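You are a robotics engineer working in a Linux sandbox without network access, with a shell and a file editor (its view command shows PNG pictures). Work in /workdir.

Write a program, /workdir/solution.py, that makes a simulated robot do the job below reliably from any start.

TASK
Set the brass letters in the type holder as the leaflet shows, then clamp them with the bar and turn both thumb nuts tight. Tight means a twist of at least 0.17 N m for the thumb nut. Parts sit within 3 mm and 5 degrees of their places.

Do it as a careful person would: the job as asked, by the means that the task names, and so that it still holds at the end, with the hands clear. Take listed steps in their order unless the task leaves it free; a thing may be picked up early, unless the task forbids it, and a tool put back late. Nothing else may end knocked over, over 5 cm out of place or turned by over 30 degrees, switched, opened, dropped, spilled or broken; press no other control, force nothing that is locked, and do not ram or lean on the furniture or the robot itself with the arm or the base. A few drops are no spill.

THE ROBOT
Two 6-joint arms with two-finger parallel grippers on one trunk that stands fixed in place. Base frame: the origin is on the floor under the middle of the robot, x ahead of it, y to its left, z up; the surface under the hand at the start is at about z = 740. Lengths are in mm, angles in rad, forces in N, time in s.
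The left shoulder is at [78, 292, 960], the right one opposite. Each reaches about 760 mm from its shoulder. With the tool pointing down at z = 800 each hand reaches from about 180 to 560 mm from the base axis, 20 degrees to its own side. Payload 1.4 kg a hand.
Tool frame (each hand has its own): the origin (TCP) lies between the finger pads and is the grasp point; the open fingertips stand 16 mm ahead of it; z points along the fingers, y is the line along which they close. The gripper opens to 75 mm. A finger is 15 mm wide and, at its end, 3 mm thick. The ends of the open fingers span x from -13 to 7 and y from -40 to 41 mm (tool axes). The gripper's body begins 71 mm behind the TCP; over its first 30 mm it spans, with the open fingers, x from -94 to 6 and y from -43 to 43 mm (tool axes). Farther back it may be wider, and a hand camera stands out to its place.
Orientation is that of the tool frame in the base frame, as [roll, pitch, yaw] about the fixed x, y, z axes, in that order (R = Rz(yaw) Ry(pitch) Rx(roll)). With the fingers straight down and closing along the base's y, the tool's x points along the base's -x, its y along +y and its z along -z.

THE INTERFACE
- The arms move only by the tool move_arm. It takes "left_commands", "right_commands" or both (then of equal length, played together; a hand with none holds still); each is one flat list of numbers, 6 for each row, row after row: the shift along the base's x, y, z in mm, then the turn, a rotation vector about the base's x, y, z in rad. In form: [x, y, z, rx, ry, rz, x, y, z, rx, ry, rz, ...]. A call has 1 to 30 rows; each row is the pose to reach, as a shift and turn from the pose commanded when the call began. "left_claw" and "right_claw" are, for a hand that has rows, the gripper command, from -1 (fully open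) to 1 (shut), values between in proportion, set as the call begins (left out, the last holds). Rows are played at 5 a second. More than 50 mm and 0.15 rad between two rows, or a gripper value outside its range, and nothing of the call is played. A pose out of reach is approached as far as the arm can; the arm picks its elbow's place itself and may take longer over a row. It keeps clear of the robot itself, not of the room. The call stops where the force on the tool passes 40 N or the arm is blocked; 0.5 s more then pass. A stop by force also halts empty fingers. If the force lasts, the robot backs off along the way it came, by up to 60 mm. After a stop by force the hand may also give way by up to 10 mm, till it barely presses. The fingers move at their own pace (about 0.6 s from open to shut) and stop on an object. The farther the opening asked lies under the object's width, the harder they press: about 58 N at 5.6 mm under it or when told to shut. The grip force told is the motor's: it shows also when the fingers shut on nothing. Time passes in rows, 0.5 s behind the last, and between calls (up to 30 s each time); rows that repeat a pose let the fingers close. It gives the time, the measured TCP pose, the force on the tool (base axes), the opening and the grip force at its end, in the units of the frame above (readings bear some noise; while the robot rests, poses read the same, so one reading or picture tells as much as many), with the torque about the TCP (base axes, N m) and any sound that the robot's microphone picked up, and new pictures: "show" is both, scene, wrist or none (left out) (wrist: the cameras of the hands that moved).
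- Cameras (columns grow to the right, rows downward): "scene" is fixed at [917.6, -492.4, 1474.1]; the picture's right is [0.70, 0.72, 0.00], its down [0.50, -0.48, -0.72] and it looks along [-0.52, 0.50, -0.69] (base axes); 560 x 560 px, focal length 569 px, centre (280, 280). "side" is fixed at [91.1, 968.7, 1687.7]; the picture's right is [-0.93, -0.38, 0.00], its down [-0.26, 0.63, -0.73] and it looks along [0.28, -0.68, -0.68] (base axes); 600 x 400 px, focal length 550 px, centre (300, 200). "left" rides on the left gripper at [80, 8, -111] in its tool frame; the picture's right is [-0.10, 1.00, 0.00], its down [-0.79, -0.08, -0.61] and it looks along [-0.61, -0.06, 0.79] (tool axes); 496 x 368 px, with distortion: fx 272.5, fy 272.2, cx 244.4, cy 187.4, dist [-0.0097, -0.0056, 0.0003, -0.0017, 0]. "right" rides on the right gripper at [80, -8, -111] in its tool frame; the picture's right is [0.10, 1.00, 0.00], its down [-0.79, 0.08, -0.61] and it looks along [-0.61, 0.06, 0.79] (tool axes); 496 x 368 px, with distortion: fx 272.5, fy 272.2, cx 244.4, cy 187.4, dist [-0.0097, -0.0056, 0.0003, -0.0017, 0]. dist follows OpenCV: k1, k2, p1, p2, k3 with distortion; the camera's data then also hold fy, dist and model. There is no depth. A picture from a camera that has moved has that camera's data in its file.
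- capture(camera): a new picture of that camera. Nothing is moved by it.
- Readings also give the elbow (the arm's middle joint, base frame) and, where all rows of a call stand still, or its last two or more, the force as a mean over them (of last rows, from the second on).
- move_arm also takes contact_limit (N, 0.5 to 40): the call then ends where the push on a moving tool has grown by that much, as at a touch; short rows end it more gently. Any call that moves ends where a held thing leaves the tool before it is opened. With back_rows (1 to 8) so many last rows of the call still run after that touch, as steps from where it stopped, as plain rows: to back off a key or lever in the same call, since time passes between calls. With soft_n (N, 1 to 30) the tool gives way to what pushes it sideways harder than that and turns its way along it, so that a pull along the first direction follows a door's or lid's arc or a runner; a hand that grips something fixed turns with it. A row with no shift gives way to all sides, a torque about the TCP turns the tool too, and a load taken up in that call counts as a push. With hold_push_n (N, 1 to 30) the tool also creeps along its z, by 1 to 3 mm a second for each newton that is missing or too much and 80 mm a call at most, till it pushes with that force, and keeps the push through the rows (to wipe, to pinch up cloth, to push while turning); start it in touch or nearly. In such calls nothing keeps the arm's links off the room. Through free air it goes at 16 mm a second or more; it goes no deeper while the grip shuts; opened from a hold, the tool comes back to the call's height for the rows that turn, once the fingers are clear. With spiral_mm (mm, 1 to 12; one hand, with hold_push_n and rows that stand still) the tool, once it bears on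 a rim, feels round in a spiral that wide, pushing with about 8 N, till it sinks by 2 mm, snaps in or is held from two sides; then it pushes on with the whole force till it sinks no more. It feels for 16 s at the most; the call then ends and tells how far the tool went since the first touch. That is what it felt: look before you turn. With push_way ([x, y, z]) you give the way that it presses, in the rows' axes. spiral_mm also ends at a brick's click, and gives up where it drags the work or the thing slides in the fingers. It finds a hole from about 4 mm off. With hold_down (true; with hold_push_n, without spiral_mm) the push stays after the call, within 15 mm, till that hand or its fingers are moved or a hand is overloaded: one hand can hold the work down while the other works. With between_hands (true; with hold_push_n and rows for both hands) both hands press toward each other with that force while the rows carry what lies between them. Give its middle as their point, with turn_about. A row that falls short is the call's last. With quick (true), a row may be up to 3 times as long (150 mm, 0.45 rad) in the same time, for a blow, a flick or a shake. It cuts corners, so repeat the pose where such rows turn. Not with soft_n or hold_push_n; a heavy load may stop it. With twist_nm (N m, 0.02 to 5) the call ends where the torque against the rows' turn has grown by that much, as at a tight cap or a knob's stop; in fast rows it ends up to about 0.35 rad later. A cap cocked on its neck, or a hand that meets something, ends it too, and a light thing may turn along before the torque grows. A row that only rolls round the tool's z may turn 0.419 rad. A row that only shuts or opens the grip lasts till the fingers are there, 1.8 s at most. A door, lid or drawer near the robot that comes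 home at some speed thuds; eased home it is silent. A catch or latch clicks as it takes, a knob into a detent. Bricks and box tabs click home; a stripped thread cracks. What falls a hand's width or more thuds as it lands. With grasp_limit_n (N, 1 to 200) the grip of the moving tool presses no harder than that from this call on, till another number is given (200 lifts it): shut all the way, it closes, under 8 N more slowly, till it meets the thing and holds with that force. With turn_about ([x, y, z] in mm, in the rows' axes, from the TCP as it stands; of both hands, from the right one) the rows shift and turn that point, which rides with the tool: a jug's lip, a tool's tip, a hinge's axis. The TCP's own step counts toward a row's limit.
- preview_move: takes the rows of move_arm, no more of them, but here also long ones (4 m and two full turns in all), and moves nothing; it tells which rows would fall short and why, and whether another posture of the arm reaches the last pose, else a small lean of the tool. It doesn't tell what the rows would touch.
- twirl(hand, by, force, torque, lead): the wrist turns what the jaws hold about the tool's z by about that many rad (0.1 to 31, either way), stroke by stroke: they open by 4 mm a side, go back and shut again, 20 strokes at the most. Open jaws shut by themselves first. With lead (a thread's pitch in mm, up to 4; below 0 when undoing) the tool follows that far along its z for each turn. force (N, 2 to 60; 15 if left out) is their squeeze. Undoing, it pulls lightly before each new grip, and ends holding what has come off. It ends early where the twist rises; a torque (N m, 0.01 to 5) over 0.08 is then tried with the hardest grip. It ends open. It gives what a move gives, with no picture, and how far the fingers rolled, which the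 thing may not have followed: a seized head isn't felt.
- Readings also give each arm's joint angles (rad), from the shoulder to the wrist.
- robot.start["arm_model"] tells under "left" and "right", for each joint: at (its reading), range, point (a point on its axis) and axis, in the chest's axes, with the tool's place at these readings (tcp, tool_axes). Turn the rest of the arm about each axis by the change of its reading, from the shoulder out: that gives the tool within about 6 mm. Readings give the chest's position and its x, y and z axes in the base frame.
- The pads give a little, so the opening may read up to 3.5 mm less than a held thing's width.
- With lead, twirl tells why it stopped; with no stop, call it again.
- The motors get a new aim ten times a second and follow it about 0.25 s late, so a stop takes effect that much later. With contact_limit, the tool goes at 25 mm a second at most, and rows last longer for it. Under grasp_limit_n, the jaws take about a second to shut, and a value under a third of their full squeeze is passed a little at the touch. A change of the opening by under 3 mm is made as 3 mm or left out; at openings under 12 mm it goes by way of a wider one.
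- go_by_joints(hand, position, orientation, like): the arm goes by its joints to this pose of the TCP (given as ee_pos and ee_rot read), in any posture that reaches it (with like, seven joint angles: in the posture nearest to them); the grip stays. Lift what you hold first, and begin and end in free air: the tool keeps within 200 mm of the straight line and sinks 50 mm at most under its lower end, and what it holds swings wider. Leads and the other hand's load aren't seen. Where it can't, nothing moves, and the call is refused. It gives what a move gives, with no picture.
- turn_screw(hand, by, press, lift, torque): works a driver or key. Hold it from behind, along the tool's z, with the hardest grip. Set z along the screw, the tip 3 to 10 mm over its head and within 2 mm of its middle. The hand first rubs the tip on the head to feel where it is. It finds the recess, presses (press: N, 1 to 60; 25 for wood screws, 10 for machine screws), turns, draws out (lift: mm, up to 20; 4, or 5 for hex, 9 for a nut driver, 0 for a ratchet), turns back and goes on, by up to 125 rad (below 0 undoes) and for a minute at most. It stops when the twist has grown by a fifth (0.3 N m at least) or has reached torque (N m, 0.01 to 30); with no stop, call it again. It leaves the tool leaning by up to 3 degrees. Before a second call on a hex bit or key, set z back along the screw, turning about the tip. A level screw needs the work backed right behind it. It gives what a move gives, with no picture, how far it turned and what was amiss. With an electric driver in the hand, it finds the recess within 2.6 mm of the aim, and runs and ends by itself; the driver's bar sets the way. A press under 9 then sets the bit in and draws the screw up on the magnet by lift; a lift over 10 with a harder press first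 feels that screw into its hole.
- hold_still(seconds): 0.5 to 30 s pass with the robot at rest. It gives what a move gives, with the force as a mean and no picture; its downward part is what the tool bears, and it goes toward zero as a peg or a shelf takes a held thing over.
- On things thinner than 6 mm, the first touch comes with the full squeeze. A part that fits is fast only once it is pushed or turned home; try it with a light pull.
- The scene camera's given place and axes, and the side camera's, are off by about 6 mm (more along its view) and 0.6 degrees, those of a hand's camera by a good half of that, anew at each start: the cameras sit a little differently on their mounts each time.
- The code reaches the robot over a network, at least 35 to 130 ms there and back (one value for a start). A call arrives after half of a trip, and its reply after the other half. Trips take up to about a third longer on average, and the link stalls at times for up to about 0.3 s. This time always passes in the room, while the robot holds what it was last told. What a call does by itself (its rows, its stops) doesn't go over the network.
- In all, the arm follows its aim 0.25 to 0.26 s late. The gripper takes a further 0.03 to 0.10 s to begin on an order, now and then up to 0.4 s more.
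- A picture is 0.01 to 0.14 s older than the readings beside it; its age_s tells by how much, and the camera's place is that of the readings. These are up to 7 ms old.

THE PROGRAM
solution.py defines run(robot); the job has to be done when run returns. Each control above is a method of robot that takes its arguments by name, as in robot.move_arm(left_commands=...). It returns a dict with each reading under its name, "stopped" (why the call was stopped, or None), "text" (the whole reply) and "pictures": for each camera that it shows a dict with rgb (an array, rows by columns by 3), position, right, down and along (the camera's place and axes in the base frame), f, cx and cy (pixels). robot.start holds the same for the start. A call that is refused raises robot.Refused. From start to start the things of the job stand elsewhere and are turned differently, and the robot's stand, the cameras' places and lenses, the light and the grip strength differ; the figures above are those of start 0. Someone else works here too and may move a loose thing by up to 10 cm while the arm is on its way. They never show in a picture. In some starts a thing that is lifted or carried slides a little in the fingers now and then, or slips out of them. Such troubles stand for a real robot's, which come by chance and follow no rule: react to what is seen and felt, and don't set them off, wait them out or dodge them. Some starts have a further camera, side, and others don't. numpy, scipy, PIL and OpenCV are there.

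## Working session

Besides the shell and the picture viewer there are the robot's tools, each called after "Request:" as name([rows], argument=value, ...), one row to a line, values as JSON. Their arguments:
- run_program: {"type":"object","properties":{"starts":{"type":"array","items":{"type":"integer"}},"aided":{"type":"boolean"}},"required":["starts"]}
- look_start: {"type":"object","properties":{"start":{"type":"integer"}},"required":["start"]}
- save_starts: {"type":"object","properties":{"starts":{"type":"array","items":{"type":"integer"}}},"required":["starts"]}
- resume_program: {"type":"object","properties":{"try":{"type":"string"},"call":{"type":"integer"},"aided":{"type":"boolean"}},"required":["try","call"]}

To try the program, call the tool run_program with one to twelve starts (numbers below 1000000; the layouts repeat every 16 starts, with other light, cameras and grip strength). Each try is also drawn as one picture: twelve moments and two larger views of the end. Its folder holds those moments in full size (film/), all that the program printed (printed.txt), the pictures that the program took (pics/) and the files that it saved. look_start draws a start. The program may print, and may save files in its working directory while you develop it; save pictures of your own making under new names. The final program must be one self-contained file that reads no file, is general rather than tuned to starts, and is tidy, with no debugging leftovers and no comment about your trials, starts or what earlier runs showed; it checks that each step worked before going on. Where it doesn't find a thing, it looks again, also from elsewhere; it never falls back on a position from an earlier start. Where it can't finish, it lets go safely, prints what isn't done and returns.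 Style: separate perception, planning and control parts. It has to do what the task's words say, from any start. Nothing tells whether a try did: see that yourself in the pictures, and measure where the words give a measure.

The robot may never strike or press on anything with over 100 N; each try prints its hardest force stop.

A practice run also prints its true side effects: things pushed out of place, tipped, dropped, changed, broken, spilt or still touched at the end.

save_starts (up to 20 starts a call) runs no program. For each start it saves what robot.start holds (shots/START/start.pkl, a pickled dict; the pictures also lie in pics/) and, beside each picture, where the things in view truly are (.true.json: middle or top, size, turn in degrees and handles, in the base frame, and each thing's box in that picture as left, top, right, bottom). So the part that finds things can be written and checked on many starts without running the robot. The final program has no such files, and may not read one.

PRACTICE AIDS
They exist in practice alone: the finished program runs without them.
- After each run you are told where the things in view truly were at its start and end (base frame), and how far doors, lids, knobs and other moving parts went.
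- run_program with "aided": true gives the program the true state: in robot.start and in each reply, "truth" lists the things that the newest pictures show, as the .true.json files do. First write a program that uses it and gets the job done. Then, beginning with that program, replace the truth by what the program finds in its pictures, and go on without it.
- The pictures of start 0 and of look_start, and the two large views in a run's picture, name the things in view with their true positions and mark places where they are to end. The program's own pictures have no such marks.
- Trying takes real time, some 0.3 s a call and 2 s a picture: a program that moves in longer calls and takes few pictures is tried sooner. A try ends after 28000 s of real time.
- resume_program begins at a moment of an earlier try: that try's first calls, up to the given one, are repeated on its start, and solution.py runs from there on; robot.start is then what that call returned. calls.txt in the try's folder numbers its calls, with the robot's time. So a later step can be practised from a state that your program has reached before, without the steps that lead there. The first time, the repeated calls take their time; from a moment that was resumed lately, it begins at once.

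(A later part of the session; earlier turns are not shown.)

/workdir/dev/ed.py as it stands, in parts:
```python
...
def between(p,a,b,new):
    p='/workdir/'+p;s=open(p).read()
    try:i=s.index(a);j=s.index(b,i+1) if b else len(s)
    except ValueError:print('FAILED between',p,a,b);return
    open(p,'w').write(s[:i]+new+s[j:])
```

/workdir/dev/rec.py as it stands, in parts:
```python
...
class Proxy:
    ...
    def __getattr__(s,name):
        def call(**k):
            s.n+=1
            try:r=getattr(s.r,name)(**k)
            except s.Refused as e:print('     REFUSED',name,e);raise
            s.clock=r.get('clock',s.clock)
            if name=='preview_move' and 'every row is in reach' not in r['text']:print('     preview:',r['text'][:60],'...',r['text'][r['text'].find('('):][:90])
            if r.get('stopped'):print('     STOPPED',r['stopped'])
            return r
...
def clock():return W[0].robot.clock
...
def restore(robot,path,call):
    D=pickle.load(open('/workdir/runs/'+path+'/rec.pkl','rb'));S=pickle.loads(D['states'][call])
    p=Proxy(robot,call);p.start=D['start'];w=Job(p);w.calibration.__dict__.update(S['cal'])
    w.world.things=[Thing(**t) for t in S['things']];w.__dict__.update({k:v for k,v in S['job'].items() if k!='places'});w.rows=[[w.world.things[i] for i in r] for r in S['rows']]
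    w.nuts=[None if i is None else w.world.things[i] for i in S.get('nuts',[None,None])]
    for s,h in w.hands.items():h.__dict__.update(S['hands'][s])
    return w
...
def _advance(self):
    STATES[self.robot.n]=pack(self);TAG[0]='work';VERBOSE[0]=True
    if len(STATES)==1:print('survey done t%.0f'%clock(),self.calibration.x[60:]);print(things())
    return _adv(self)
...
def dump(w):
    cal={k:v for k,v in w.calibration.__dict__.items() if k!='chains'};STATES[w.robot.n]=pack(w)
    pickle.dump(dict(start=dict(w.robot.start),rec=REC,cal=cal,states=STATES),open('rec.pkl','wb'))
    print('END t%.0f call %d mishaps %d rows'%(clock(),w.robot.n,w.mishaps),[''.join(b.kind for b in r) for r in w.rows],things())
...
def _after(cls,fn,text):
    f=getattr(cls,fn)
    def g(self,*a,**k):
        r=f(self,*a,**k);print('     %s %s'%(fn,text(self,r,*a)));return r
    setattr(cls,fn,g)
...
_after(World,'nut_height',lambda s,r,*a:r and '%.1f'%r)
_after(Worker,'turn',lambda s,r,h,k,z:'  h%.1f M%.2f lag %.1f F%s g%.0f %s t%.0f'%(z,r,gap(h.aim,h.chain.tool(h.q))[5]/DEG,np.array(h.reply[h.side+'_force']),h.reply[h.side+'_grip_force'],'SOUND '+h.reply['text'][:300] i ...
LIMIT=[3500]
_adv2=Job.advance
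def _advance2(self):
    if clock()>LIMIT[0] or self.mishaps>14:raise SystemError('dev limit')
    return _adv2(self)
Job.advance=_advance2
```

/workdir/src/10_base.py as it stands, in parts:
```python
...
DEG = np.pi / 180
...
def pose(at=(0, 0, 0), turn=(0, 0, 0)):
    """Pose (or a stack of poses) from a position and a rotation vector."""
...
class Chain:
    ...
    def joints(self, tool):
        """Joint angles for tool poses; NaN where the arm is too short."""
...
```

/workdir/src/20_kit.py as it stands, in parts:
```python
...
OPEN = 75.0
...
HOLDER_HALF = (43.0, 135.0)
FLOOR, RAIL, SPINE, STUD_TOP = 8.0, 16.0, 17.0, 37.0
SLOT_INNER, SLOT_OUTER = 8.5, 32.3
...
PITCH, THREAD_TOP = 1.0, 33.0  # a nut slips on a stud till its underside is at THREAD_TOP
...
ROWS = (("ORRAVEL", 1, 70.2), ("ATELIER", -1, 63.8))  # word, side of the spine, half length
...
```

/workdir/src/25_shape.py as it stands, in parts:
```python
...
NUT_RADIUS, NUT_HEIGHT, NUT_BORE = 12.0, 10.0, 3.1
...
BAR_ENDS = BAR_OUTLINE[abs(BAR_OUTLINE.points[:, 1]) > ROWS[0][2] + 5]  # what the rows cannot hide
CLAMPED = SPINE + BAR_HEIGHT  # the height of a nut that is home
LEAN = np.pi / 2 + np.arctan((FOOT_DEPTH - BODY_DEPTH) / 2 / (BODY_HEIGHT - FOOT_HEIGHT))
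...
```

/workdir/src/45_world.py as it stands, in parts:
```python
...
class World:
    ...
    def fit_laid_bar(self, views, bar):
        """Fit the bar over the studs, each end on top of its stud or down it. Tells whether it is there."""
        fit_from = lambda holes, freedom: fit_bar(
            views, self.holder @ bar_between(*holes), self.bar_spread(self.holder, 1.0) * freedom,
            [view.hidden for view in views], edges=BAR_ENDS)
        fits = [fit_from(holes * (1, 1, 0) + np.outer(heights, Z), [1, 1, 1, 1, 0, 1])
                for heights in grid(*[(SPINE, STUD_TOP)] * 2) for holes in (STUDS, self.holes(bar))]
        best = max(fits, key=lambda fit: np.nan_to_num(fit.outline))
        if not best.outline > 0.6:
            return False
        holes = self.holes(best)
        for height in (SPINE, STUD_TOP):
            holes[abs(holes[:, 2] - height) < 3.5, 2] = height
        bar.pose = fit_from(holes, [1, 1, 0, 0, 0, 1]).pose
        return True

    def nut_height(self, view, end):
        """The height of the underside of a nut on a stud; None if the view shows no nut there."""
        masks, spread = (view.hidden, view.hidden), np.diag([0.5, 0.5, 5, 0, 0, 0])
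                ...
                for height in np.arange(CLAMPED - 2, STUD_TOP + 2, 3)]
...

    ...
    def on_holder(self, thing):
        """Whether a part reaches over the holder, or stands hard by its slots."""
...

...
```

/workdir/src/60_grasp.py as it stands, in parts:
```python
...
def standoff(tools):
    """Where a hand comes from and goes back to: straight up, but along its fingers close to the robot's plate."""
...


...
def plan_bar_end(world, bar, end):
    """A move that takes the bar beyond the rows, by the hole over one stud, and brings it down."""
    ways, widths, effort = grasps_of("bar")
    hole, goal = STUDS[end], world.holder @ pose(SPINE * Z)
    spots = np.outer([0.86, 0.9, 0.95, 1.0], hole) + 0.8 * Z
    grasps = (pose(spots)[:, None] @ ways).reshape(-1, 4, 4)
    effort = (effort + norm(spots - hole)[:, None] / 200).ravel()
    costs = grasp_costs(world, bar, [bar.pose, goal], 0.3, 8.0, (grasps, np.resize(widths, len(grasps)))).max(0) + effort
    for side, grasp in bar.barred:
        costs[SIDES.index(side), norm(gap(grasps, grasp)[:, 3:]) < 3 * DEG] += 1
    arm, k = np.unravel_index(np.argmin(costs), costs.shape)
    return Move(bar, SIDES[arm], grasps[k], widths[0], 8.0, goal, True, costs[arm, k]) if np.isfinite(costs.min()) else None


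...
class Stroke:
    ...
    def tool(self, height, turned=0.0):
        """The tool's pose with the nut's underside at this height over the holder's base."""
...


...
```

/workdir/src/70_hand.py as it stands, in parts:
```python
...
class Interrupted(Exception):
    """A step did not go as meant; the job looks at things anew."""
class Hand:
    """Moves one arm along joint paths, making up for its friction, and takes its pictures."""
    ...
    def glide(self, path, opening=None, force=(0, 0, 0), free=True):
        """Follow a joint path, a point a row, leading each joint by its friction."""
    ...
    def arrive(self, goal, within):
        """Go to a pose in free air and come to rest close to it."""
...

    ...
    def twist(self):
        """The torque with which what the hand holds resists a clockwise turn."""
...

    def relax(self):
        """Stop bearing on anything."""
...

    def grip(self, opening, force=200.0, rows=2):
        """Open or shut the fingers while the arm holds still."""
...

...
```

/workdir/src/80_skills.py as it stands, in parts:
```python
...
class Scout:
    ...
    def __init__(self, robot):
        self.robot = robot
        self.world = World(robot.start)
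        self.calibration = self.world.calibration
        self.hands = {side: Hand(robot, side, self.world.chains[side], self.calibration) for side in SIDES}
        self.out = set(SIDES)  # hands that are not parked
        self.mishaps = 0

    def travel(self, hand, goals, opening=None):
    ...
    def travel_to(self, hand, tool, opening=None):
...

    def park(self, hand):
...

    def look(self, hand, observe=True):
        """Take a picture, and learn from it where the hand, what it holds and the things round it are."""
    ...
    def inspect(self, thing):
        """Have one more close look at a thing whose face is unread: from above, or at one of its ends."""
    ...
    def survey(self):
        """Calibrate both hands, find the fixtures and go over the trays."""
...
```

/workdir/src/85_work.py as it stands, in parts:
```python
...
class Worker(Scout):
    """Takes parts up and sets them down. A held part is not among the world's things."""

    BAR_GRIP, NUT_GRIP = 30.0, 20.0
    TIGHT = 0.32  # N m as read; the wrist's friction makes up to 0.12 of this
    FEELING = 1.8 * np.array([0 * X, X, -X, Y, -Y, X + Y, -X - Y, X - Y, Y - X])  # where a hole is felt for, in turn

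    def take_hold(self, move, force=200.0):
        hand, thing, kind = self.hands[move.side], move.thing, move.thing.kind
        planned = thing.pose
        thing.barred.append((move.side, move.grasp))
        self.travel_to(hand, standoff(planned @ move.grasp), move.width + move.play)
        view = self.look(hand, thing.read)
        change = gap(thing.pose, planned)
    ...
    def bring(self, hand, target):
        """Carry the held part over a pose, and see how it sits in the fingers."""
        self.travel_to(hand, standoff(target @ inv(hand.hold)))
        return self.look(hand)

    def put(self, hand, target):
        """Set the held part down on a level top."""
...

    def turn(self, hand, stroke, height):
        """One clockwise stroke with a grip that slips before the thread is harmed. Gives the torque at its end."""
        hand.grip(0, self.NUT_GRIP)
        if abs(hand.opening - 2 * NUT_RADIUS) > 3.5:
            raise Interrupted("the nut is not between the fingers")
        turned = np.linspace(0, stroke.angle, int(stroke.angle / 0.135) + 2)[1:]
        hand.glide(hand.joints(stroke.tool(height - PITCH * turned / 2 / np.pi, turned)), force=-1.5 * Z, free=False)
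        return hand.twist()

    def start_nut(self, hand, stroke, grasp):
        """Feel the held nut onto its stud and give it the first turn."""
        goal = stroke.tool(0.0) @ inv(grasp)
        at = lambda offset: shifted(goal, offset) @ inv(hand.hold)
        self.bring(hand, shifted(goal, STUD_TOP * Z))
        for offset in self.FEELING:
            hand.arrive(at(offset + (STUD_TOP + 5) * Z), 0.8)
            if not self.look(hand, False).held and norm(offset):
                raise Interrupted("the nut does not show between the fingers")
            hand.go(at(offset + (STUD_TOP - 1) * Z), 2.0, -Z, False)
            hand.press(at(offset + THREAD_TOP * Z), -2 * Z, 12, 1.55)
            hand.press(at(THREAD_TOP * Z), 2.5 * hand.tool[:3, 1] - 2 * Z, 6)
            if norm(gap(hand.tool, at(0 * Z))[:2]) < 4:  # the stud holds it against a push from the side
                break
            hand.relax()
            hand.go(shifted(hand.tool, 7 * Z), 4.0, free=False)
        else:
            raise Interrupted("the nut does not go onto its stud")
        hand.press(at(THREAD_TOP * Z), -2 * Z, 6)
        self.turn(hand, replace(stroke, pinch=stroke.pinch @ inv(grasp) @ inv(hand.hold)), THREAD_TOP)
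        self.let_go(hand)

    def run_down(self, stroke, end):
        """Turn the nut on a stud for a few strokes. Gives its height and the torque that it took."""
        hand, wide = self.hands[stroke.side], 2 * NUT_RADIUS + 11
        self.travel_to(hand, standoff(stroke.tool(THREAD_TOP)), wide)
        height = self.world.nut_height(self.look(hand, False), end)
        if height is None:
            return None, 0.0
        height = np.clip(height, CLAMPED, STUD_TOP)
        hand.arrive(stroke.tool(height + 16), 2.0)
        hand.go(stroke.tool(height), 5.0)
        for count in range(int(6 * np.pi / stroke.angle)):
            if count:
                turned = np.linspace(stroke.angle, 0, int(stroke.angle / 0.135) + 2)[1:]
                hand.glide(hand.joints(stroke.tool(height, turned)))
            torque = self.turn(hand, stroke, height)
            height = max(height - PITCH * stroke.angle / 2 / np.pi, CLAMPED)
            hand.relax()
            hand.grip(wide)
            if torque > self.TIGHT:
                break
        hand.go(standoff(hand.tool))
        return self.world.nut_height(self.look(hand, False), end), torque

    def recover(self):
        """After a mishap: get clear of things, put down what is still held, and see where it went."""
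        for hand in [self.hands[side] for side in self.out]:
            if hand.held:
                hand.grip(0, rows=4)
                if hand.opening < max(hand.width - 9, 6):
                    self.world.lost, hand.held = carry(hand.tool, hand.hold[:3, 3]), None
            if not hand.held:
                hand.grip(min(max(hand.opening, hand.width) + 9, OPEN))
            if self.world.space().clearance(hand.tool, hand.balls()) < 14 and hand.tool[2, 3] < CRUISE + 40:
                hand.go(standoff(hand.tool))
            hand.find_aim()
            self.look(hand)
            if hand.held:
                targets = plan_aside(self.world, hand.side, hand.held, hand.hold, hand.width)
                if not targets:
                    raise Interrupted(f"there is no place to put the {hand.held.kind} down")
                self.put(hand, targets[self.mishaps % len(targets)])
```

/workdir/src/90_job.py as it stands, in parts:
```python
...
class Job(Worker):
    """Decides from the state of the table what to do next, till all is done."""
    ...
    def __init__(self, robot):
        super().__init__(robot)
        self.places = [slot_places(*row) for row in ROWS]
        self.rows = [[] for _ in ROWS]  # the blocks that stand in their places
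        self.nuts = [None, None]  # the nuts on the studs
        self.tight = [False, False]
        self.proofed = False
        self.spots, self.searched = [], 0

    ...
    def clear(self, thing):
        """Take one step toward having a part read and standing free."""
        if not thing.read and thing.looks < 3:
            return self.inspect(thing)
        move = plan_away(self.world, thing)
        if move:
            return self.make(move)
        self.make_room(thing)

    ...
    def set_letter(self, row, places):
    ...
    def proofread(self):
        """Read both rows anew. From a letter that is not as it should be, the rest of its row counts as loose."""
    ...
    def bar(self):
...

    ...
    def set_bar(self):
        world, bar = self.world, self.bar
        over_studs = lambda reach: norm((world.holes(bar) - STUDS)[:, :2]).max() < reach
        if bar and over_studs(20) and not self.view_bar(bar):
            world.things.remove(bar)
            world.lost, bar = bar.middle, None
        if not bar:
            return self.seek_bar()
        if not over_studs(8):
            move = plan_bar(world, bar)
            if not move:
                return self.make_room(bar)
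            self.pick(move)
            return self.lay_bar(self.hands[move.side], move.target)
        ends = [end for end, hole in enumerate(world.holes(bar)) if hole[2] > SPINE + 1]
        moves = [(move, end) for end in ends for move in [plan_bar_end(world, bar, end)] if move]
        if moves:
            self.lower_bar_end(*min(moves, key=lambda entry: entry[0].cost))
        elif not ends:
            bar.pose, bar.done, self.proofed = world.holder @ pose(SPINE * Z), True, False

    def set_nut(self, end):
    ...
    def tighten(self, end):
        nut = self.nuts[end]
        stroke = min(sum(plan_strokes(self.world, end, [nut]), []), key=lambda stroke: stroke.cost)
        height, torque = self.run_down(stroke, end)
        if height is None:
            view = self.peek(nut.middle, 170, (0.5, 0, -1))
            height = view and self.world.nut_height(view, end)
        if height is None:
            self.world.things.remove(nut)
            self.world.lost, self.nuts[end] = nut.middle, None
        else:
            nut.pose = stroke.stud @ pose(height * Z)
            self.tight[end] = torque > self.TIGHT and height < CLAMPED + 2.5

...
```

```bash
cd /workdir && cat > /tmp/p.py <<'E'
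from dev.ed import *
sub('src/20_kit.py','FLOOR, RAIL, SPINE, STUD_TOP = 8.0, 16.0, 17.0, 37.0','FLOOR, RAIL, SPINE, BAR_SEAT, STUD_TOP = 8.0, 16.0, 17.0, 19.0, 37.0')
sub('src/25_shape.py','CLAMPED = SPINE +','CLAMPED = BAR_SEAT +')
sub('src/45_world.py','(SPINE, STUD_TOP)','(BAR_SEAT, STUD_TOP)',2)
sub('src/60_grasp.py','pose(SPINE * Z)','pose(BAR_SEAT * Z)')
sub('src/85_work.py','''    TIGHT = 0.32  # N m as read; the wrist's friction makes up to 0.12 of this
''','''    TIGHT = 0.26  # N m beyond the arm's own friction; 0.17 is asked for
''')
between('src/85_work.py','    def turn(self','    def start_nut','''    def pinch_nut(self, hand, force):
        hand.grip(0, force)
        if abs(hand.opening - 2 * NUT_RADIUS) > 3.5:
            raise Interrupted("the nut is not between the fingers")

    def turn(self, hand, stroke, height):
        """One clockwise stroke, with a grip that slips before the thread is harmed."""
        self.pinch_nut(hand, self.NUT_GRIP)
        turned = np.linspace(0, stroke.angle, int(stroke.angle / 0.135) + 2)[1:]
        hand.glide(hand.joints(stroke.tool(height - PITCH * turned / 2 / np.pi, turned)), force=-1.5 * Z, free=False)

    def pull_tight(self, hand, stroke, height):
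        """Turn the nut on in small steps with the hardest grip till it resists enough. Gives the torque that it took.

        The first steps are made with open fingers, and tell how much of the reading is the arm's own.
        """
        def step(turned):
            hand.glide(hand.joints(stroke.tool(height, np.array([turned]))), free=False)
            return hand.twist()

        turned, torque, most = 10 * DEG, 0.0, 0.0
        idle = np.mean([step(share * turned) for share in (0.4, 0.7, 1.0)])
        self.pinch_nut(hand, 200.0)
        while most < self.TIGHT and turned < stroke.angle:
            turned += (5.0 if torque < 0.1 else 2.5) * DEG
            torque = step(turned) - idle
            most = max(most, torque)
        return most

''')
between('src/85_work.py','    def run_down','    def recover','''    def run_down(self, stroke, end):
        """Turn the nut on a stud by a few strokes, and tight if it gets home. Gives its height and the torque it took."""
        hand, wide = self.hands[stroke.side], 2 * NUT_RADIUS + 11
        self.travel_to(hand, standoff(stroke.tool(THREAD_TOP)), wide)
        height = self.world.nut_height(self.look(hand, False), end)
        if height is None:
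            return None, 0.0
        height, lead, torque = np.clip(height, CLAMPED, STUD_TOP), PITCH * stroke.angle / 2 / np.pi, 0.0
        needed, most = int((height - CLAMPED + 0.6) / lead), int(7 * np.pi / stroke.angle)
        hand.arrive(stroke.tool(height + 16), 2.0)
        hand.go(stroke.tool(height), 5.0)
        for count in range(min(needed, most)):
            self.turn(hand, stroke, height)
            height = max(height - lead, CLAMPED)
            hand.relax()
            hand.grip(wide)
            if count + 1 < most or needed <= most:
                hand.glide(hand.joints(stroke.tool(height, np.linspace(stroke.angle, 0, int(stroke.angle / 0.135) + 2)[1:])))
        if needed <= most:
            torque = self.pull_tight(hand, stroke, height)
            hand.relax()
            hand.grip(wide)
        hand.go(standoff(hand.tool))
        return self.world.nut_height(self.look(hand, False), end), torque

''')
sub('src/85_work.py','''            self.look(hand)
            if hand.held:
                targets''','''            self.look(hand, self.surveyed)
            if hand.held:
                targets''')
sub('src/80_skills.py','''        self.mishaps = 0
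''','''        self.surveyed, self.mishaps = False, 0
''')
sub('src/80_skills.py','''                        self.inspect(thing)

    def find_holder''','''                        self.inspect(thing)
        self.surveyed = True

    def find_holder''')
sub('src/90_job.py','''        self.tight = [False, False]
''','''        self.untightened = [0, 1, 0]  # the first nut is tried again once the second has drawn the bar down
''')
sub('src/90_job.py','hole[2] > SPINE + 1','hole[2] > BAR_SEAT + 1')
sub('src/90_job.py','bar.pose, bar.done, self.proofed = world.holder @ pose(SPINE * Z), True, False','bar.pose, bar.done = world.holder @ pose(BAR_SEAT * Z), True')
between('src/90_job.py','            self.tight[end] = torque',None,'''            if torque >= self.TIGHT and height < CLAMPED + 2.5:
                self.untightened.pop(0)

    def advance(self):
        """Do the next thing that needs doing."""
        unset = [(row, places) for row, places in zip(self.rows, self.places) if len(row) < len(places)]
        covered = self.bar and self.world.on_holder(self.bar) and not unset
        if not self.surveyed:
            self.survey()
        elif not covered and (self.world.doubt or not (unset or self.proofed)):
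            self.proofread()
            self.proofed = not unset
        elif unset:
            self.proofed = False
            self.set_letter(*unset[0])
        elif not (self.bar and self.bar.done):
            self.set_bar()
        elif self.nuts[self.untightened[0]]:
            self.tighten(self.untightened[0])
        else:
            self.set_nut(self.untightened[0])

    def undone(self):
        """What is still to be done, in words."""
        steps = [f"setting {word[len(row):]} of {word}" for row, (word, *_) in zip(self.rows, ROWS) if len(row) < len(word)]
        steps += [] if self.bar and self.bar.done else ["laying the bar"]
        return steps + [f"tightening the {('right', 'left')[end]} nut" for end in sorted(set(self.untightened))]

    def attempt(self, step):
        """Take a step, after clearing up from a mishap in the one before. Tells whether it went through."""
        try:
            if self.upset:
                self.recover()
            self.upset = False
            step()
        except Exception as trouble:  # whatever it was, things are looked at anew
            print(f"Trying again: {trouble}.")
            self.upset, self.mishaps = True, self.mishaps + 1
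        return not self.upset

    def withdraw(self):
        for side in sorted(self.out):
            self.park(self.hands[side])

    def run(self):
        best, idle = 0, 0
        while self.undone() and idle < self.PATIENCE:
            self.attempt(self.advance)
            progress = sum(thing.done for thing in self.world.things) + 3 - len(self.untightened)
            best, idle = (progress, 0) if progress > best else (best, idle + 1)
        if not any(self.attempt(self.withdraw) for _ in range(4)):
            for hand in self.hands.values():
                hand.grip(OPEN)
        print("Not done: " + "; ".join(self.undone()) + "." if self.undone() else "The type is set and clamped.")


def run(robot):
    Job(robot).run()
''')
sub('src/90_job.py','''        self.proofed = False
        self.spots''','''        self.proofed = self.upset = False
        self.spots''')
sub('dev/rec.py',"_after(Worker,'turn',lambda s,r,h,k,z:'  h%.1f M%.2f lag %.1f F%s g%.0f %s t%.0f'%(z,r,","_after(Worker,'pull_tight',lambda s,r,h,k,z:'%.2f read %s tilt %.0f angle %.0f'%(r,' '.join('%.2f'%x for x in TW[-14:]),np.arccos(-k.pinch[2,2])/DEG,k.angle/DEG))\nTW=[];_tw=Hand.twist\ndef _twist(s):TW.append(_tw(s));return TW[-1]\nHand.twist=_twist\n_after(Worker,'turn',lambda s,r,h,k,z:'  h%.1f M%.2f lag %.1f F%s g%.0f %s t%.0f'%(z,_tw(h),")
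between('dev/rec.py','LIMIT=[3500]',None,'''LIMIT=[3500]
class Limit(BaseException):pass
_adv2=Job.advance
def _advance2(self):
    if clock()>LIMIT[0] or self.mishaps>14:raise Limit('dev limit')
    try:return _adv2(self)
    except (Interrupted,self.robot.Refused):raise
    except Exception:print('BUG',traceback.format_exc()[-900:]);raise
Job.advance=_advance2
def go(w):
    try:w.run()
    except Limit:print('DEV LIMIT')
    finally:dump(w)
''')
sub('dev/rec.py',"    if len(STATES)==1:print('survey done","    if len(STATES)==2:print('survey done")
sub('dev/rec.py',"TAG[0]='work';VERBOSE[0]=True","TAG[0]='work';VERBOSE[0]=self.surveyed")
sub('dev/rec.py',"            if r.get('stopped'):","            if any(x in r.get('text','') for x in ('sound','heard','crack','thud')):print('     SOUND',[l for l in r['text'].split('\\n') if any(x in l for x in ('sound','heard','crack','thud'))])\n            if r.get('stopped'):")
sub('dev/rec.py',"if k!='places'});w.rows","if k!='places'});w.surveyed=True;w.rows")
E
PYTHONPATH=. python /tmp/p.py
cat > e4.py <<'E'
def run(robot):go(Job(Proxy(robot)))
E
./build.sh dev/rec.py e4.py; sed -n '/def tighten/,$p' src/90_job.py | head -30
```

```text
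built; undefined: set()
    def tighten(self, end):
        nut = self.nuts[end]
        stroke = min(sum(plan_strokes(self.world, end, [nut]), []), key=lambda stroke: stroke.cost)
        height, torque = self.run_down(stroke, end)
        if height is None:
            view = self.peek(nut.middle, 170, (0.5, 0, -1))
            height = view and self.world.nut_height(view, end)
        if height is None:
            self.world.things.remove(nut)
            self.world.lost, self.nuts[end] = nut.middle, None
        else:
            nut.pose = stroke.stud @ pose(height * Z)
            if torque >= self.TIGHT and height < CLAMPED + 2.5:
                self.untightened.pop(0)

    def advance(self):
        """Do the next thing that needs doing."""
        unset = [(row, places) for row, places in zip(self.rows, self.places) if len(row) < len(places)]
        covered = self.bar and self.world.on_holder(self.bar) and not unset
        if not self.surveyed:
            self.survey()
        elif not covered and (self.world.doubt or not (unset or self.proofed)):
            self.proofread()
            self.proofed = not unset
        elif unset:
            self.proofed = False
            self.set_letter(*unset[0])
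        elif not (self.bar and self.bar.done):
            self.set_bar()
        elif self.nuts[self.untightened[0]]:
```

Request:
run_program(starts=[3,2,7,0])

```text
start 3: the program ran to its end; ended at 1918 s after 1092 calls; force stops 0; side effects: none; picture: runs/024_start3/film.png
truly, at the start (base frame, mm): type holder middle [380.0, -5.0, 758.0], turned -90.0 degrees; letter o block middle [421.0, 327.0, 763.0], turned 94.0 degrees; letter r block middle [398.0, 227.0, 763.0], turned 38.0 degrees; letter r block middle [256.0, -435.0, 755.0], turned 105.0 degrees; letter a block middle [279.0, 332.0, 763.0], turned -130.0 degrees; letter v block middle [190.0, -242.0, 755.0], turned -13.0 degrees; letter e block middle [542.0, 258.0, 755.0], turned 81.0 degrees; letter l block middle [209.0, 233.0, 763.0], turned -2.0 degrees; letter a block middle [301.0, 267.0, 763.0], turned -64.0 degrees; letter t block middle [192.0, -292.0, 755.0], turned -87.0 degrees; letter e block middle [371.0, 362.0, 763.0], turned 26.0 degrees; letter l block middle [282.0, 217.0, 763.0], turned -89.0 degrees; letter i block middle [307.0, 130.0, 750.0], turned 4.0 degrees; letter e block middle [448.0, 260.0, 763.0], turned 102.0 degrees; letter r block middle [382.0, -220.0, 763.0], turned -90.0 degrees; clamp bar middle [350.0, -370.0, 760.0], turned 0.0 degrees
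truly, at the end (base frame, mm): type holder middle [380.0, -5.0, 758.0], turned -90.0 degrees; letter o block middle [401.0, -65.0, 763.0], turned -90.0 degrees; letter r block middle [359.0, 47.0, 763.0], turned -90.0 degrees; letter r block middle [401.0, -24.0, 763.0], turned -90.0 degrees; letter a block middle [359.0, -59.0, 763.0], turned -90.0 degrees; letter v block middle [401.0, 17.0, 763.0], turned -90.0 degrees; letter e block middle [359.0, -21.0, 763.0], turned -90.0 degrees; letter l block middle [359.0, -3.0, 763.0], turned -90.0 degrees; letter a block middle [401.0, -4.0, 763.0], turned -90.0 degrees; letter t block middle [359.0, -39.0, 763.0], turned -90.0 degrees; letter e block middle [401.0, 37.0, 763.0], turned -90.0 degrees; letter l block middle [401.0, 54.0, 763.0], turned -90.0 degrees; letter i block middle [359.0, 12.0, 763.0], turned 90.0 degrees; letter e block middle [359.0, 28.0, 763.0], turned -90.0 degrees; letter r block middle [401.0, -44.0, 763.0], turned -90.0 degrees; clamp bar middle [380.0, -5.0, 763.0], turned 90.0 degrees
n.
  recover P!(219,276,763) nut!(249,-300,753) F!(349,210,763)  [t1884 c1062]
     look #200 r t1885 n99 jump [ 0. -0.  0.] held [ 0.  -0.   0.  -0.   0.1  0.1] f0.96 o0.45
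Trying again: there is no place to put the nut down.
  recover P!(219,276,763) nut!(249,-300,753) F!(349,210,763)  [t1885 c1064]
     look #201 r t1887 n96 jump [-0.   0.  -0.1] held [ 0.   0.  -0.  -0.   0.1  0.1] f0.97 o0.45
Trying again: there is no place to put the nut down.
  recover P!(219,276,763) nut!(249,-300,753) F!(349,210,763)  [t1887 c1066]
     look #202 r t1889 n98 jump [ 0. -0.  0.] held [ 0.   0.  -0.  -0.   0.1  0.1] f0.97 o0.51
Trying again: there is no place to put the nut down.
  recover P!(219,276,763) nut!(249,-300,753) F!(349,210,763)  [t1889 c1068]
     look #203 r t1890 n95 jump [-0.  0. -0.] held [ 0.   0.   0.  -0.   0.1  0.1] f0.97 o0.51
Trying again: there is no place to put the nut down.
  recover P!(219,276,763) nut!(249,-300,753) F!(349,210,763)  [t1890 c1070]
     look #204 r t1892 n95 jump [0. 0. 0.] held [-0.  -0.   0.  -0.   0.1  0.1] f0.97 o0.51
Trying again: there is no place to put the nut down.
  recover P!(219,276,763) nut!(249,-300,753) F!(349,210,763)  [t1892 c1072]
     look #205 r t1894 n90 jump [-0.  -0.  -0.1] held [ 0.  -0.   0.1 -0.   0.2  0.1] f0.97 o0.42
Trying again: there is no place to put the nut down.
  recover P!(219,276,763) nut!(249,-300,753) F!(349,210,763)  [t1894 c1074]
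     look #206 r t1895 n104 jump [ 0.1  0.1 -0. ] held [ 0.   0.  -0.1 -0.   0.   0.1] f0.97 o0.44
Trying again: there is no place to put the nut down.
  recover P!(219,276,763) nut!(249,-300,753) F!(349,210,763)  [t1895 c1076]
     look #207 r t1897 n92 jump [-0. -0.  0.] held [ 0.   0.  -0.  -0.   0.1  0.1] f0.97 o0.41
Trying again: there is no place to put the nut down.
  recover P!(219,276,763) nut!(249,-300,753) F!(349,210,763)  [t1897 c1078]
     look #208 r t1899 n95 jump [ 0. -0.  0.] held [ 0.  -0.  -0.  -0.   0.1  0. ] f0.97 o0.43
Trying again: there is no place to put the nut down.
  recover P!(219,276,763) nut!(249,-300,753) F!(349,210,763)  [t1899 c1080]
     look #209 r t1900 n89 jump [-0.  0. -0.] held [ 0.  -0.   0.  -0.   0.1  0.1] f0.97 o0.40
  put [ 355.  -257.5  754. ] tilt 30  [t1900 c1082]
     look #210 r t1910 n106 jump [ 0.1  0.  -0.1] held UNSEEN
     look #211 r t1918 n100 jump [ 0.7 -0.4 -0. ]
DEV LIMIT
END t1918 call 1092 mishaps 56 rows ['ORRAVEL', 'ATELIER'] P!(219,276,763) nut!(250,-299,753) F!(349,210,763) nut!(355,-261,753)

start 2: the program ran to its end; ended at 2473 s after 1082 calls; force stops 0; side effects: none; picture: runs/024_start2/film.png
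truly, at the start (base frame, mm): type holder middle [530.0, -5.0, 758.0], turned -90.0 degrees; letter o block middle [382.0, 335.0, 763.0], turned -170.0 degrees; letter r block middle [403.0, 220.0, 763.0], turned -90.0 degrees; letter r block middle [397.0, -459.0, 755.0], turned -74.0 degrees; letter a block middle [586.0, 424.0, 750.0], turned -57.0 degrees; letter v block middle [532.0, -453.0, 755.0], turned 13.0 degrees; letter e block middle [643.0, 297.0, 763.0], turned -98.0 degrees; letter l block middle [573.0, 274.0, 763.0], turned 79.0 degrees; letter a block middle [365.0, 287.0, 763.0], turned -179.0 degrees; letter t block middle [467.0, -220.0, 763.0], turned -90.0 degrees; letter e block middle [399.0, 180.0, 763.0], turned 166.0 degrees; letter l block middle [471.0, 250.0, 763.0], turned 120.0 degrees; letter i block middle [473.0, 140.0, 746.0], turned -28.0 degrees; letter e block middle [607.0, 219.0, 763.0], turned 28.0 degrees; letter r block middle [532.0, -220.0, 763.0], turned -90.0 degrees; clamp bar middle [500.0, -370.0, 760.0], turned 0.0 degrees
truly, at the end (base frame, mm): type holder middle [530.0, -5.0, 758.0], turned -90.0 degrees; letter o block middle [551.0, -65.0, 763.0], turned 90.0 degrees; letter r block middle [551.0, -24.0, 763.0], turned -90.0 degrees; letter r block middle [509.0, 46.0, 763.0], turned -90.0 degrees; letter a block middle [551.0, -4.0, 763.0], turned -90.0 degrees; letter v block middle [551.0, 17.0, 763.0], turned -90.0 degrees; letter e block middle [509.0, 27.0, 763.0], turned -90.0 degrees; letter l block middle [509.0, -3.0, 763.0], turned -90.0 degrees; letter a block middle [509.0, -59.0, 763.0], turned -90.0 degrees; letter t block middle [509.0, -39.0, 763.0], turned -90.0 degrees; letter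 e block middle [509.0, -21.0, 763.0], turned -90.0 degrees; letter l block middle [550.0, 54.0, 763.0], turned -90.0 degrees; letter i block middle [509.0, 12.0, 763.0], turned 90.0 degrees; letter e block middle [551.0, 37.0, 763.0], turned -90.0 degrees; letter r block middle [551.0, -44.0, 763.0], turned -90.0 degrees; clamp bar middle [529.0, -6.0, 763.0], turned 90.0 degrees
ut!(650,-248,752 t42)  [t2274 c1032]
     look #210 r t2286 n44 jump [ 0.2 -1.4  0.2]
  make_room nut!(650,-248,752 t42)  [t2286 c1035]
  inspect nut!(650,-248,752 t42)  [t2286 c1035]
     look #211 r t2298 n70 jump [-0.   1.  -0.2]
  make_room nut!(650,-248,752 t42)  [t2298 c1038]
  inspect nut!(650,-248,752 t42)  [t2298 c1038]
     look #212 r t2310 n28 jump [-0.  -1.5  0.4]
  make_room nut!(650,-248,752 t42)  [t2310 c1041]
  inspect nut!(650,-248,752 t42)  [t2310 c1041]
     look #213 r t2321 n68 jump [-0.2  1.1 -0. ]
  make_room nut!(650,-248,752 t41)  [t2321 c1044]
  inspect nut!(650,-248,752 t41)  [t2321 c1044]
     look #214 r t2334 n45 jump [ 0.2 -1.   0.1]
  make_room nut!(650,-248,752 t41)  [t2334 c1047]
  inspect nut!(650,-248,752 t41)  [t2334 c1047]
     look #215 r t2346 n70 jump [-0.   0.8  0.1]
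  make_room nut!(650,-248,752 t43)  [t2346 c1050]
  inspect nut!(650,-248,752 t43)  [t2346 c1050]
     look #216 r t2358 n46 jump [ 0.2 -0.8  0.3]
  make_room nut!(650,-248,752 t43)  [t2358 c1053]
  inspect nut!(650,-248,752 t43)  [t2358 c1053]
     look #217 r t2370 n58 jump [ 0.   1.2 -0.1]
  make_room nut!(650,-248,752 t42)  [t2370 c1056]
  inspect nut!(650,-248,752 t42)  [t2370 c1056]
     look #218 r t2382 n45 jump [ 0.2 -0.3  0.3]
  make_room nut!(650,-248,752 t42)  [t2382 c1059]
  inspect nut!(650,-248,752 t42)  [t2382 c1059]
     look #219 r t2394 n63 jump [-0.1  0.2 -0.2]
  make_room nut!(650,-248,752 t43)  [t2394 c1062]
  inspect nut!(650,-248,752 t43)  [t2394 c1062]
     look #220 r t2406 n42 jump [ 0.2 -0.3  0.4]
  make_room nut!(650,-248,752 t43)  [t2406 c1065]
  inspect nut!(650,-248,752 t43)  [t2406 c1065]
     look #221 r t2419 n69 jump [0.  0.5 0.1]
  make_room nut!(650,-248,752 t41)  [t2419 c1068]
  inspect nut!(650,-248,752 t41)  [t2419 c1068]
     look #222 r t2431 n34 jump [ 0.2 -1.   0.2]
  make_room nut!(650,-248,752 t41)  [t2431 c1071]
  inspect nut!(650,-248,752 t41)  [t2431 c1071]
     look #223 r t2443 n69 jump [-0.1  0.7 -0.1]
  make_room nut!(650,-248,752 t42)  [t2443 c1074]
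  inspect nut!(650,-248,752 t42)  [t2443 c1074]
     look #224 r t2455 n41 jump [-0.1 -1.2 -0.1]
  make_room nut!(650,-248,752 t42)  [t2455 c1077]
  inspect nut!(650,-248,752 t42)  [t2455 c1077]
     look #225 r t2467 n66 jump [-0.   0.4 -0.1]
Not done: tightening the right nut; tightening the left nut.
END t2473 call 1082 mishaps 5 rows ['ORRAVEL', 'ATELIER'] F!(534,222,763) P!(404,287,763) nut!(650,-248,752 t43) lump?(493,172,753) lump?(520,172,753)

start 7: the program ran to its end; ended at 3283 s after 1680 calls; force stops 0; side effects: none; picture: runs/024_start7/film.png
truly, at the start (base frame, mm): type holder middle [430.0, -5.0, 758.0], turned -90.0 degrees; letter o block middle [503.0, 325.0, 763.0], turned 155.0 degrees; letter r block middle [259.0, 225.0, 763.0], turned 160.0 degrees; letter r block middle [498.0, -220.0, 763.0], turned -90.0 degrees; letter a block middle [214.0, 372.0, 750.0], turned -90.0 degrees; letter v block middle [303.0, -220.0, 763.0], turned -90.0 degrees; letter e block middle [531.0, 224.0, 763.0], turned 56.0 degrees; letter l block middle [389.0, 248.0, 763.0], turned -43.0 degrees; letter a block middle [571.0, 308.0, 750.0], turned 87.0 degrees; letter t block middle [368.0, -220.0, 763.0], turned -90.0 degrees; letter e block middle [455.0, 384.0, 763.0], turned -146.0 degrees; letter l block middle [463.0, 287.0, 763.0], turned 177.0 degrees; letter i block middle [390.0, 378.0, 763.0], turned 104.0 degrees; letter e block middle [423.0, 287.0, 763.0], turned 77.0 degrees; letter r block middle [433.0, -220.0, 763.0], turned -90.0 degrees; clamp bar middle [400.0, -370.0, 760.0], turned 0.0 degrees
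truly, at the end (base frame, mm): type holder middle [430.0, -6.0, 758.0], turned -90.0 degrees; letter o block middle [451.0, -65.0, 763.0], turned 90.0 degrees; letter r block middle [409.0, 46.0, 763.0], turned -90.0 degrees; letter r block middle [451.0, -25.0, 763.0], turned -90.0 degrees; letter a block middle [409.0, -59.0, 763.0], turned -90.0 degrees; letter v block middle [451.0, 17.0, 763.0], turned -90.0 degrees; letter e block middle [409.0, -21.0, 763.0], turned -90.0 degrees; letter l block middle [451.0, 54.0, 763.0], turned -90.0 degrees; letter a block middle [451.0, -5.0, 763.0], turned -90.0 degrees; letter t block middle [409.0, -39.0, 763.0], turned -90.0 degrees; letter e block middle [409.0, 27.0, 763.0], turned -90.0 degrees; letter l block middle [409.0, -3.0, 763.0], turned -90.0 degrees; letter i block middle [409.0, 12.0, 763.0], turned 90.0 degrees; letter e block middle [451.0, 36.0, 763.0], turned -90.0 degrees; letter r block middle [451.0, -45.0, 763.0], turned -90.0 degrees; clamp bar middle [430.0, -6.0, 763.0], turned 90.0 degrees
k nut!(536,-281,753) right w24 cost 2.5 last  [t2892 c1498]
     look #256 r t2898 n29 jump [1.6 0.5 1.4]
  start_nut right 110  [t2909 c1508]
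     look #257 r t2914 n144 jump [-0.6  0.7  2. ] held [ 0.7 -0.1 -0.1  0.  -0.1 -0. ] f0.99 o0.72
       go      [-1.3  0.8  9.5] [-0.1 -0.   0.1] F[-1.7 -2.2 -0.4]
     look #258 r t2922 n0 jump [ 0.5 -0.9 -1.9] held [ 0.3  0.  -0.5 -0.1  0.7 -0. ] f1.00 o0.68
       go      [-0.  -2.2 -2. ] [-0.7  0.3 -0.1] F[3.  1.6 0.7]
       press   [-0.7 -1.3 -2.5] [-0.4  0.3 -0.2] F[-1.  -1.5 -0.9]
       press   [-2.2 -1.6 -2.9] [-0.8  0.3 -0.3] F[ 2.7 -0.1  1.3]
       press   [-0.7 -2.  -2.6] [-0.9  0.1 -0.3] F[1.8 1.3 1.9]
     turn   h33.0 M0.02 lag -0.5 F[-1.8 -1.1 -0.2] g21  t2936
     look #259 l t2954 n166 jump [ 0.3  0.4 -0.2]
     nut_height 32.0
     turn   h32.0 M0.00 lag -0.6 F[ 0.2 -0.1  1.7] g18  t2966
     turn   h31.5 M0.07 lag -0.7 F[0.  0.4 0.6] g19  t2982
     turn   h31.0 M0.05 lag -0.7 F[-0.3  0.6  0.8] g19  t2998
     turn   h30.5 M0.03 lag -0.6 F[-0.7  1.5  0.7] g19  t3014
     turn   h30.0 M0.01 lag -0.7 F[-1.3  0.2  0.7] g19  t3030
     turn   h29.5 M0.06 lag -0.8 F[ 0.6 -1.1  0.6] g19  t3047
     turn   h29.0 M0.04 lag -0.6 F[-0.7  0.1  0.8] g18  t3062
     look #260 l t3067 n78 jump [-0.4  0.1  0. ]
     nut_height 29.9
     look #261 l t3076 n155 jump [ 0.2  0.6 -0.4]
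     nut_height 27.9
     turn   h27.9 M0.02 lag -0.7 F[-1.3  0.4  1.3] g18  t3093
     turn   h27.4 M0.05 lag -0.5 F[ 0.1 -1.   0. ] g18  t3110
     turn   h27.0 M0.07 lag -0.8 F[-0.7  0.2  0.7] g19  t3125
     pull_tight 0.07 read 0.01 0.02 0.01 -0.01 0.07 -0.01 0.05 0.00 0.02 0.02 0.03 0.01 0.07 0.03 tilt 0 angle 180
     look #262 l t3191 n82 jump [-0.4 -0.7  0.2]
     nut_height 28.1
     look #263 l t3200 n161 jump [-0.   1.1 -0.4]
     nut_height 26.4
     turn   h27.0 M0.15 lag -1.4 F[-0.7 -1.   0.9] g19  t3212
     pull_tight 0.28 read 0.00 0.02 0.02 0.03 0.01 0.07 0.03 0.00 0.00 0.05 0.16 0.19 0.25 0.30 tilt 0 angle 180
     look #264 l t3235 n129 jump [-0.  -0.6  0.3]
     nut_height 25.9
     look #265 r t3246 n126 jump [-0.8  0.2  0. ]
     nut_height 26.0
     turn   h27.0 M0.09 lag -0.8 F[ 0.1 -0.4  1.3] g18  t3258
     pull_tight 0.27 read 0.01 0.07 0.03 0.00 0.00 0.05 0.16 0.19 0.25 0.30 -0.01 -0.03 0.00 0.26 tilt 0 angle 180
     look #266 r t3277 n134 jump [ 0.7 -0.3 -1.2]
     nut_height 27.0
The type is set and clamped.
END t3283 call 1680 mishaps 11 rows ['ORRAVEL', 'ATELIER'] F!(441,217,763) P!(310,281,763)

start 0: the program ran to its end; ended at 2640 s after 1319 calls; force stops 0; side effects: none; picture: runs/024_start0/film.png
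truly, at the start (base frame, mm): type holder middle [480.0, -5.0, 758.0], turned -90.0 degrees; letter o block middle [311.0, 354.0, 763.0], turned 70.0 degrees; letter r block middle [412.0, 258.0, 763.0], turned -102.0 degrees; letter r block middle [547.0, -220.0, 763.0], turned -90.0 degrees; letter a block middle [536.0, 395.0, 763.0], turned -89.0 degrees; letter v block middle [352.0, -220.0, 763.0], turned -90.0 degrees; letter e block middle [618.0, 265.0, 749.0], turned 98.0 degrees; letter l block middle [413.0, 293.0, 763.0], turned -91.0 degrees; letter a block middle [537.0, 218.0, 763.0], turned -90.0 degrees; letter t block middle [417.0, -220.0, 763.0], turned -90.0 degrees; letter e block middle [324.0, 152.0, 750.0], turned -7.0 degrees; letter l block middle [264.0, 256.0, 750.0], turned 110.0 degrees; letter i block middle [464.0, 436.0, 746.0], turned -51.0 degrees; letter e block middle [529.0, 256.0, 763.0], turned -138.0 degrees; letter r block middle [482.0, -220.0, 763.0], turned -90.0 degrees; clamp bar middle [450.0, -370.0, 760.0], turned 0.0 degrees
truly, at the end (base frame, mm): type holder middle [480.0, -5.0, 758.0], turned -90.0 degrees; letter o block middle [501.0, -65.0, 763.0], turned -90.0 degrees; letter r block middle [501.0, -25.0, 763.0], turned -90.0 degrees; letter r block middle [459.0, 47.0, 763.0], turned -90.0 degrees; letter a block middle [459.0, -59.0, 763.0], turned -90.0 degrees; letter v block middle [501.0, 17.0, 763.0], turned -90.0 degrees; letter e block middle [459.0, 28.0, 763.0], turned -90.0 degrees; letter l block middle [502.0, 54.0, 763.0], turned -90.0 degrees; letter a block middle [501.0, -4.0, 763.0], turned -90.0 degrees; letter t block middle [459.0, -39.0, 763.0], turned -90.0 degrees; letter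 e block middle [459.0, -21.0, 763.0], turned -90.0 degrees; letter l block middle [459.0, -3.0, 763.0], turned -90.0 degrees; letter i block middle [459.0, 12.0, 763.0], turned -90.0 degrees; letter e block middle [501.0, 37.0, 763.0], turned -90.0 degrees; letter r block middle [501.0, -45.0, 763.0], turned -90.0 degrees; clamp bar middle [472.0, 6.0, 770.0], turned 90.0 degrees
]
  make_room nut(619,-126,752 t90)  [t2502 c1269]
  inspect nut(619,-126,752 t90)  [t2502 c1269]
     look #254 r t2511 n53 jump [ 0.2 -0.2  0.3]
  make_room nut(619,-126,752 t90)  [t2511 c1272]
  inspect nut(619,-126,752 t90)  [t2511 c1272]
     look #255 r t2519 n81 jump [0.5 1.1 0.8]
  make_room nut(619,-126,752 t90)  [t2519 c1275]
  inspect nut(619,-126,752 t90)  [t2519 c1275]
     look #256 r t2527 n50 jump [ 0.1 -0.3  0.2]
  make_room nut(619,-126,752 t90)  [t2527 c1278]
  inspect nut(619,-126,752 t90)  [t2527 c1278]
     look #257 r t2535 n83 jump [0.  0.5 0. ]
  make_room nut(619,-126,752 t90)  [t2535 c1281]
  inspect nut(619,-126,752 t90)  [t2535 c1281]
     look #258 r t2543 n52 jump [ 0.  -0.   0.1]
  make_room nut(619,-126,752 t90)  [t2543 c1284]
  inspect nut(619,-126,752 t90)  [t2543 c1284]
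     look #259 r t2551 n82 jump [0.5 0.1 0.4]
  make_room nut(619,-126,752 t90)  [t2551 c1287]
  inspect nut(619,-126,752 t90)  [t2551 c1287]
     look #260 r t2559 n52 jump [0.5 0.1 0.6]
  make_room nut(619,-126,752 t90)  [t2559 c1290]
  inspect nut(619,-126,752 t90)  [t2559 c1290]
     look #261 r t2568 n84 jump [ 0.2 -0.2 -0.2]
  make_room nut(619,-126,752 t90)  [t2568 c1293]
  inspect nut(619,-126,752 t90)  [t2568 c1293]
     look #262 r t2576 n51 jump [ 0.2 -0.3  0.2]
  make_room nut(619,-126,752 t90)  [t2576 c1296]
  inspect nut(619,-126,752 t90)  [t2576 c1296]
     look #263 r t2584 n81 jump [ 0.  -0.2 -0.5]
  make_room nut(619,-126,752 t90)  [t2584 c1299]
  inspect nut(619,-126,752 t90)  [t2584 c1299]
     look #264 r t2593 n51 jump [-0.  -0.1 -0. ]
  make_room nut(619,-126,752 t90)  [t2593 c1302]
  inspect nut(619,-126,752 t90)  [t2593 c1302]
     look #265 r t2601 n78 jump [0.2 0.9 0.2]
  make_room nut(619,-126,752 t90)  [t2601 c1305]
  inspect nut(619,-126,752 t90)  [t2601 c1305]
     look #266 r t2610 n52 jump [ 0.  -0.3  0. ]
  make_room nut(619,-126,752 t90)  [t2610 c1308]
  inspect nut(619,-126,752 t90)  [t2610 c1308]
     look #267 r t2618 n85 jump [ 0.3  0.3 -0. ]
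  make_room nut(619,-126,752 t90)  [t2618 c1311]
  inspect nut(619,-126,752 t90)  [t2618 c1311]
     look #268 r t2626 n52 jump [ 0.  -0.6  0. ]
  make_room nut(619,-126,752 t90)  [t2626 c1314]
  inspect nut(619,-126,752 t90)  [t2626 c1314]
     look #269 r t2634 n82 jump [-0.1  0.2 -0.2]
Not done: tightening the right nut; tightening the left nut.
END t2640 call 1319 mishaps 12 rows ['ORRAVEL', 'ATELIER'] P!(345,297,763) F!(475,229,763) nut(619,-126,752 t90) nut!(493,-101,761)
```

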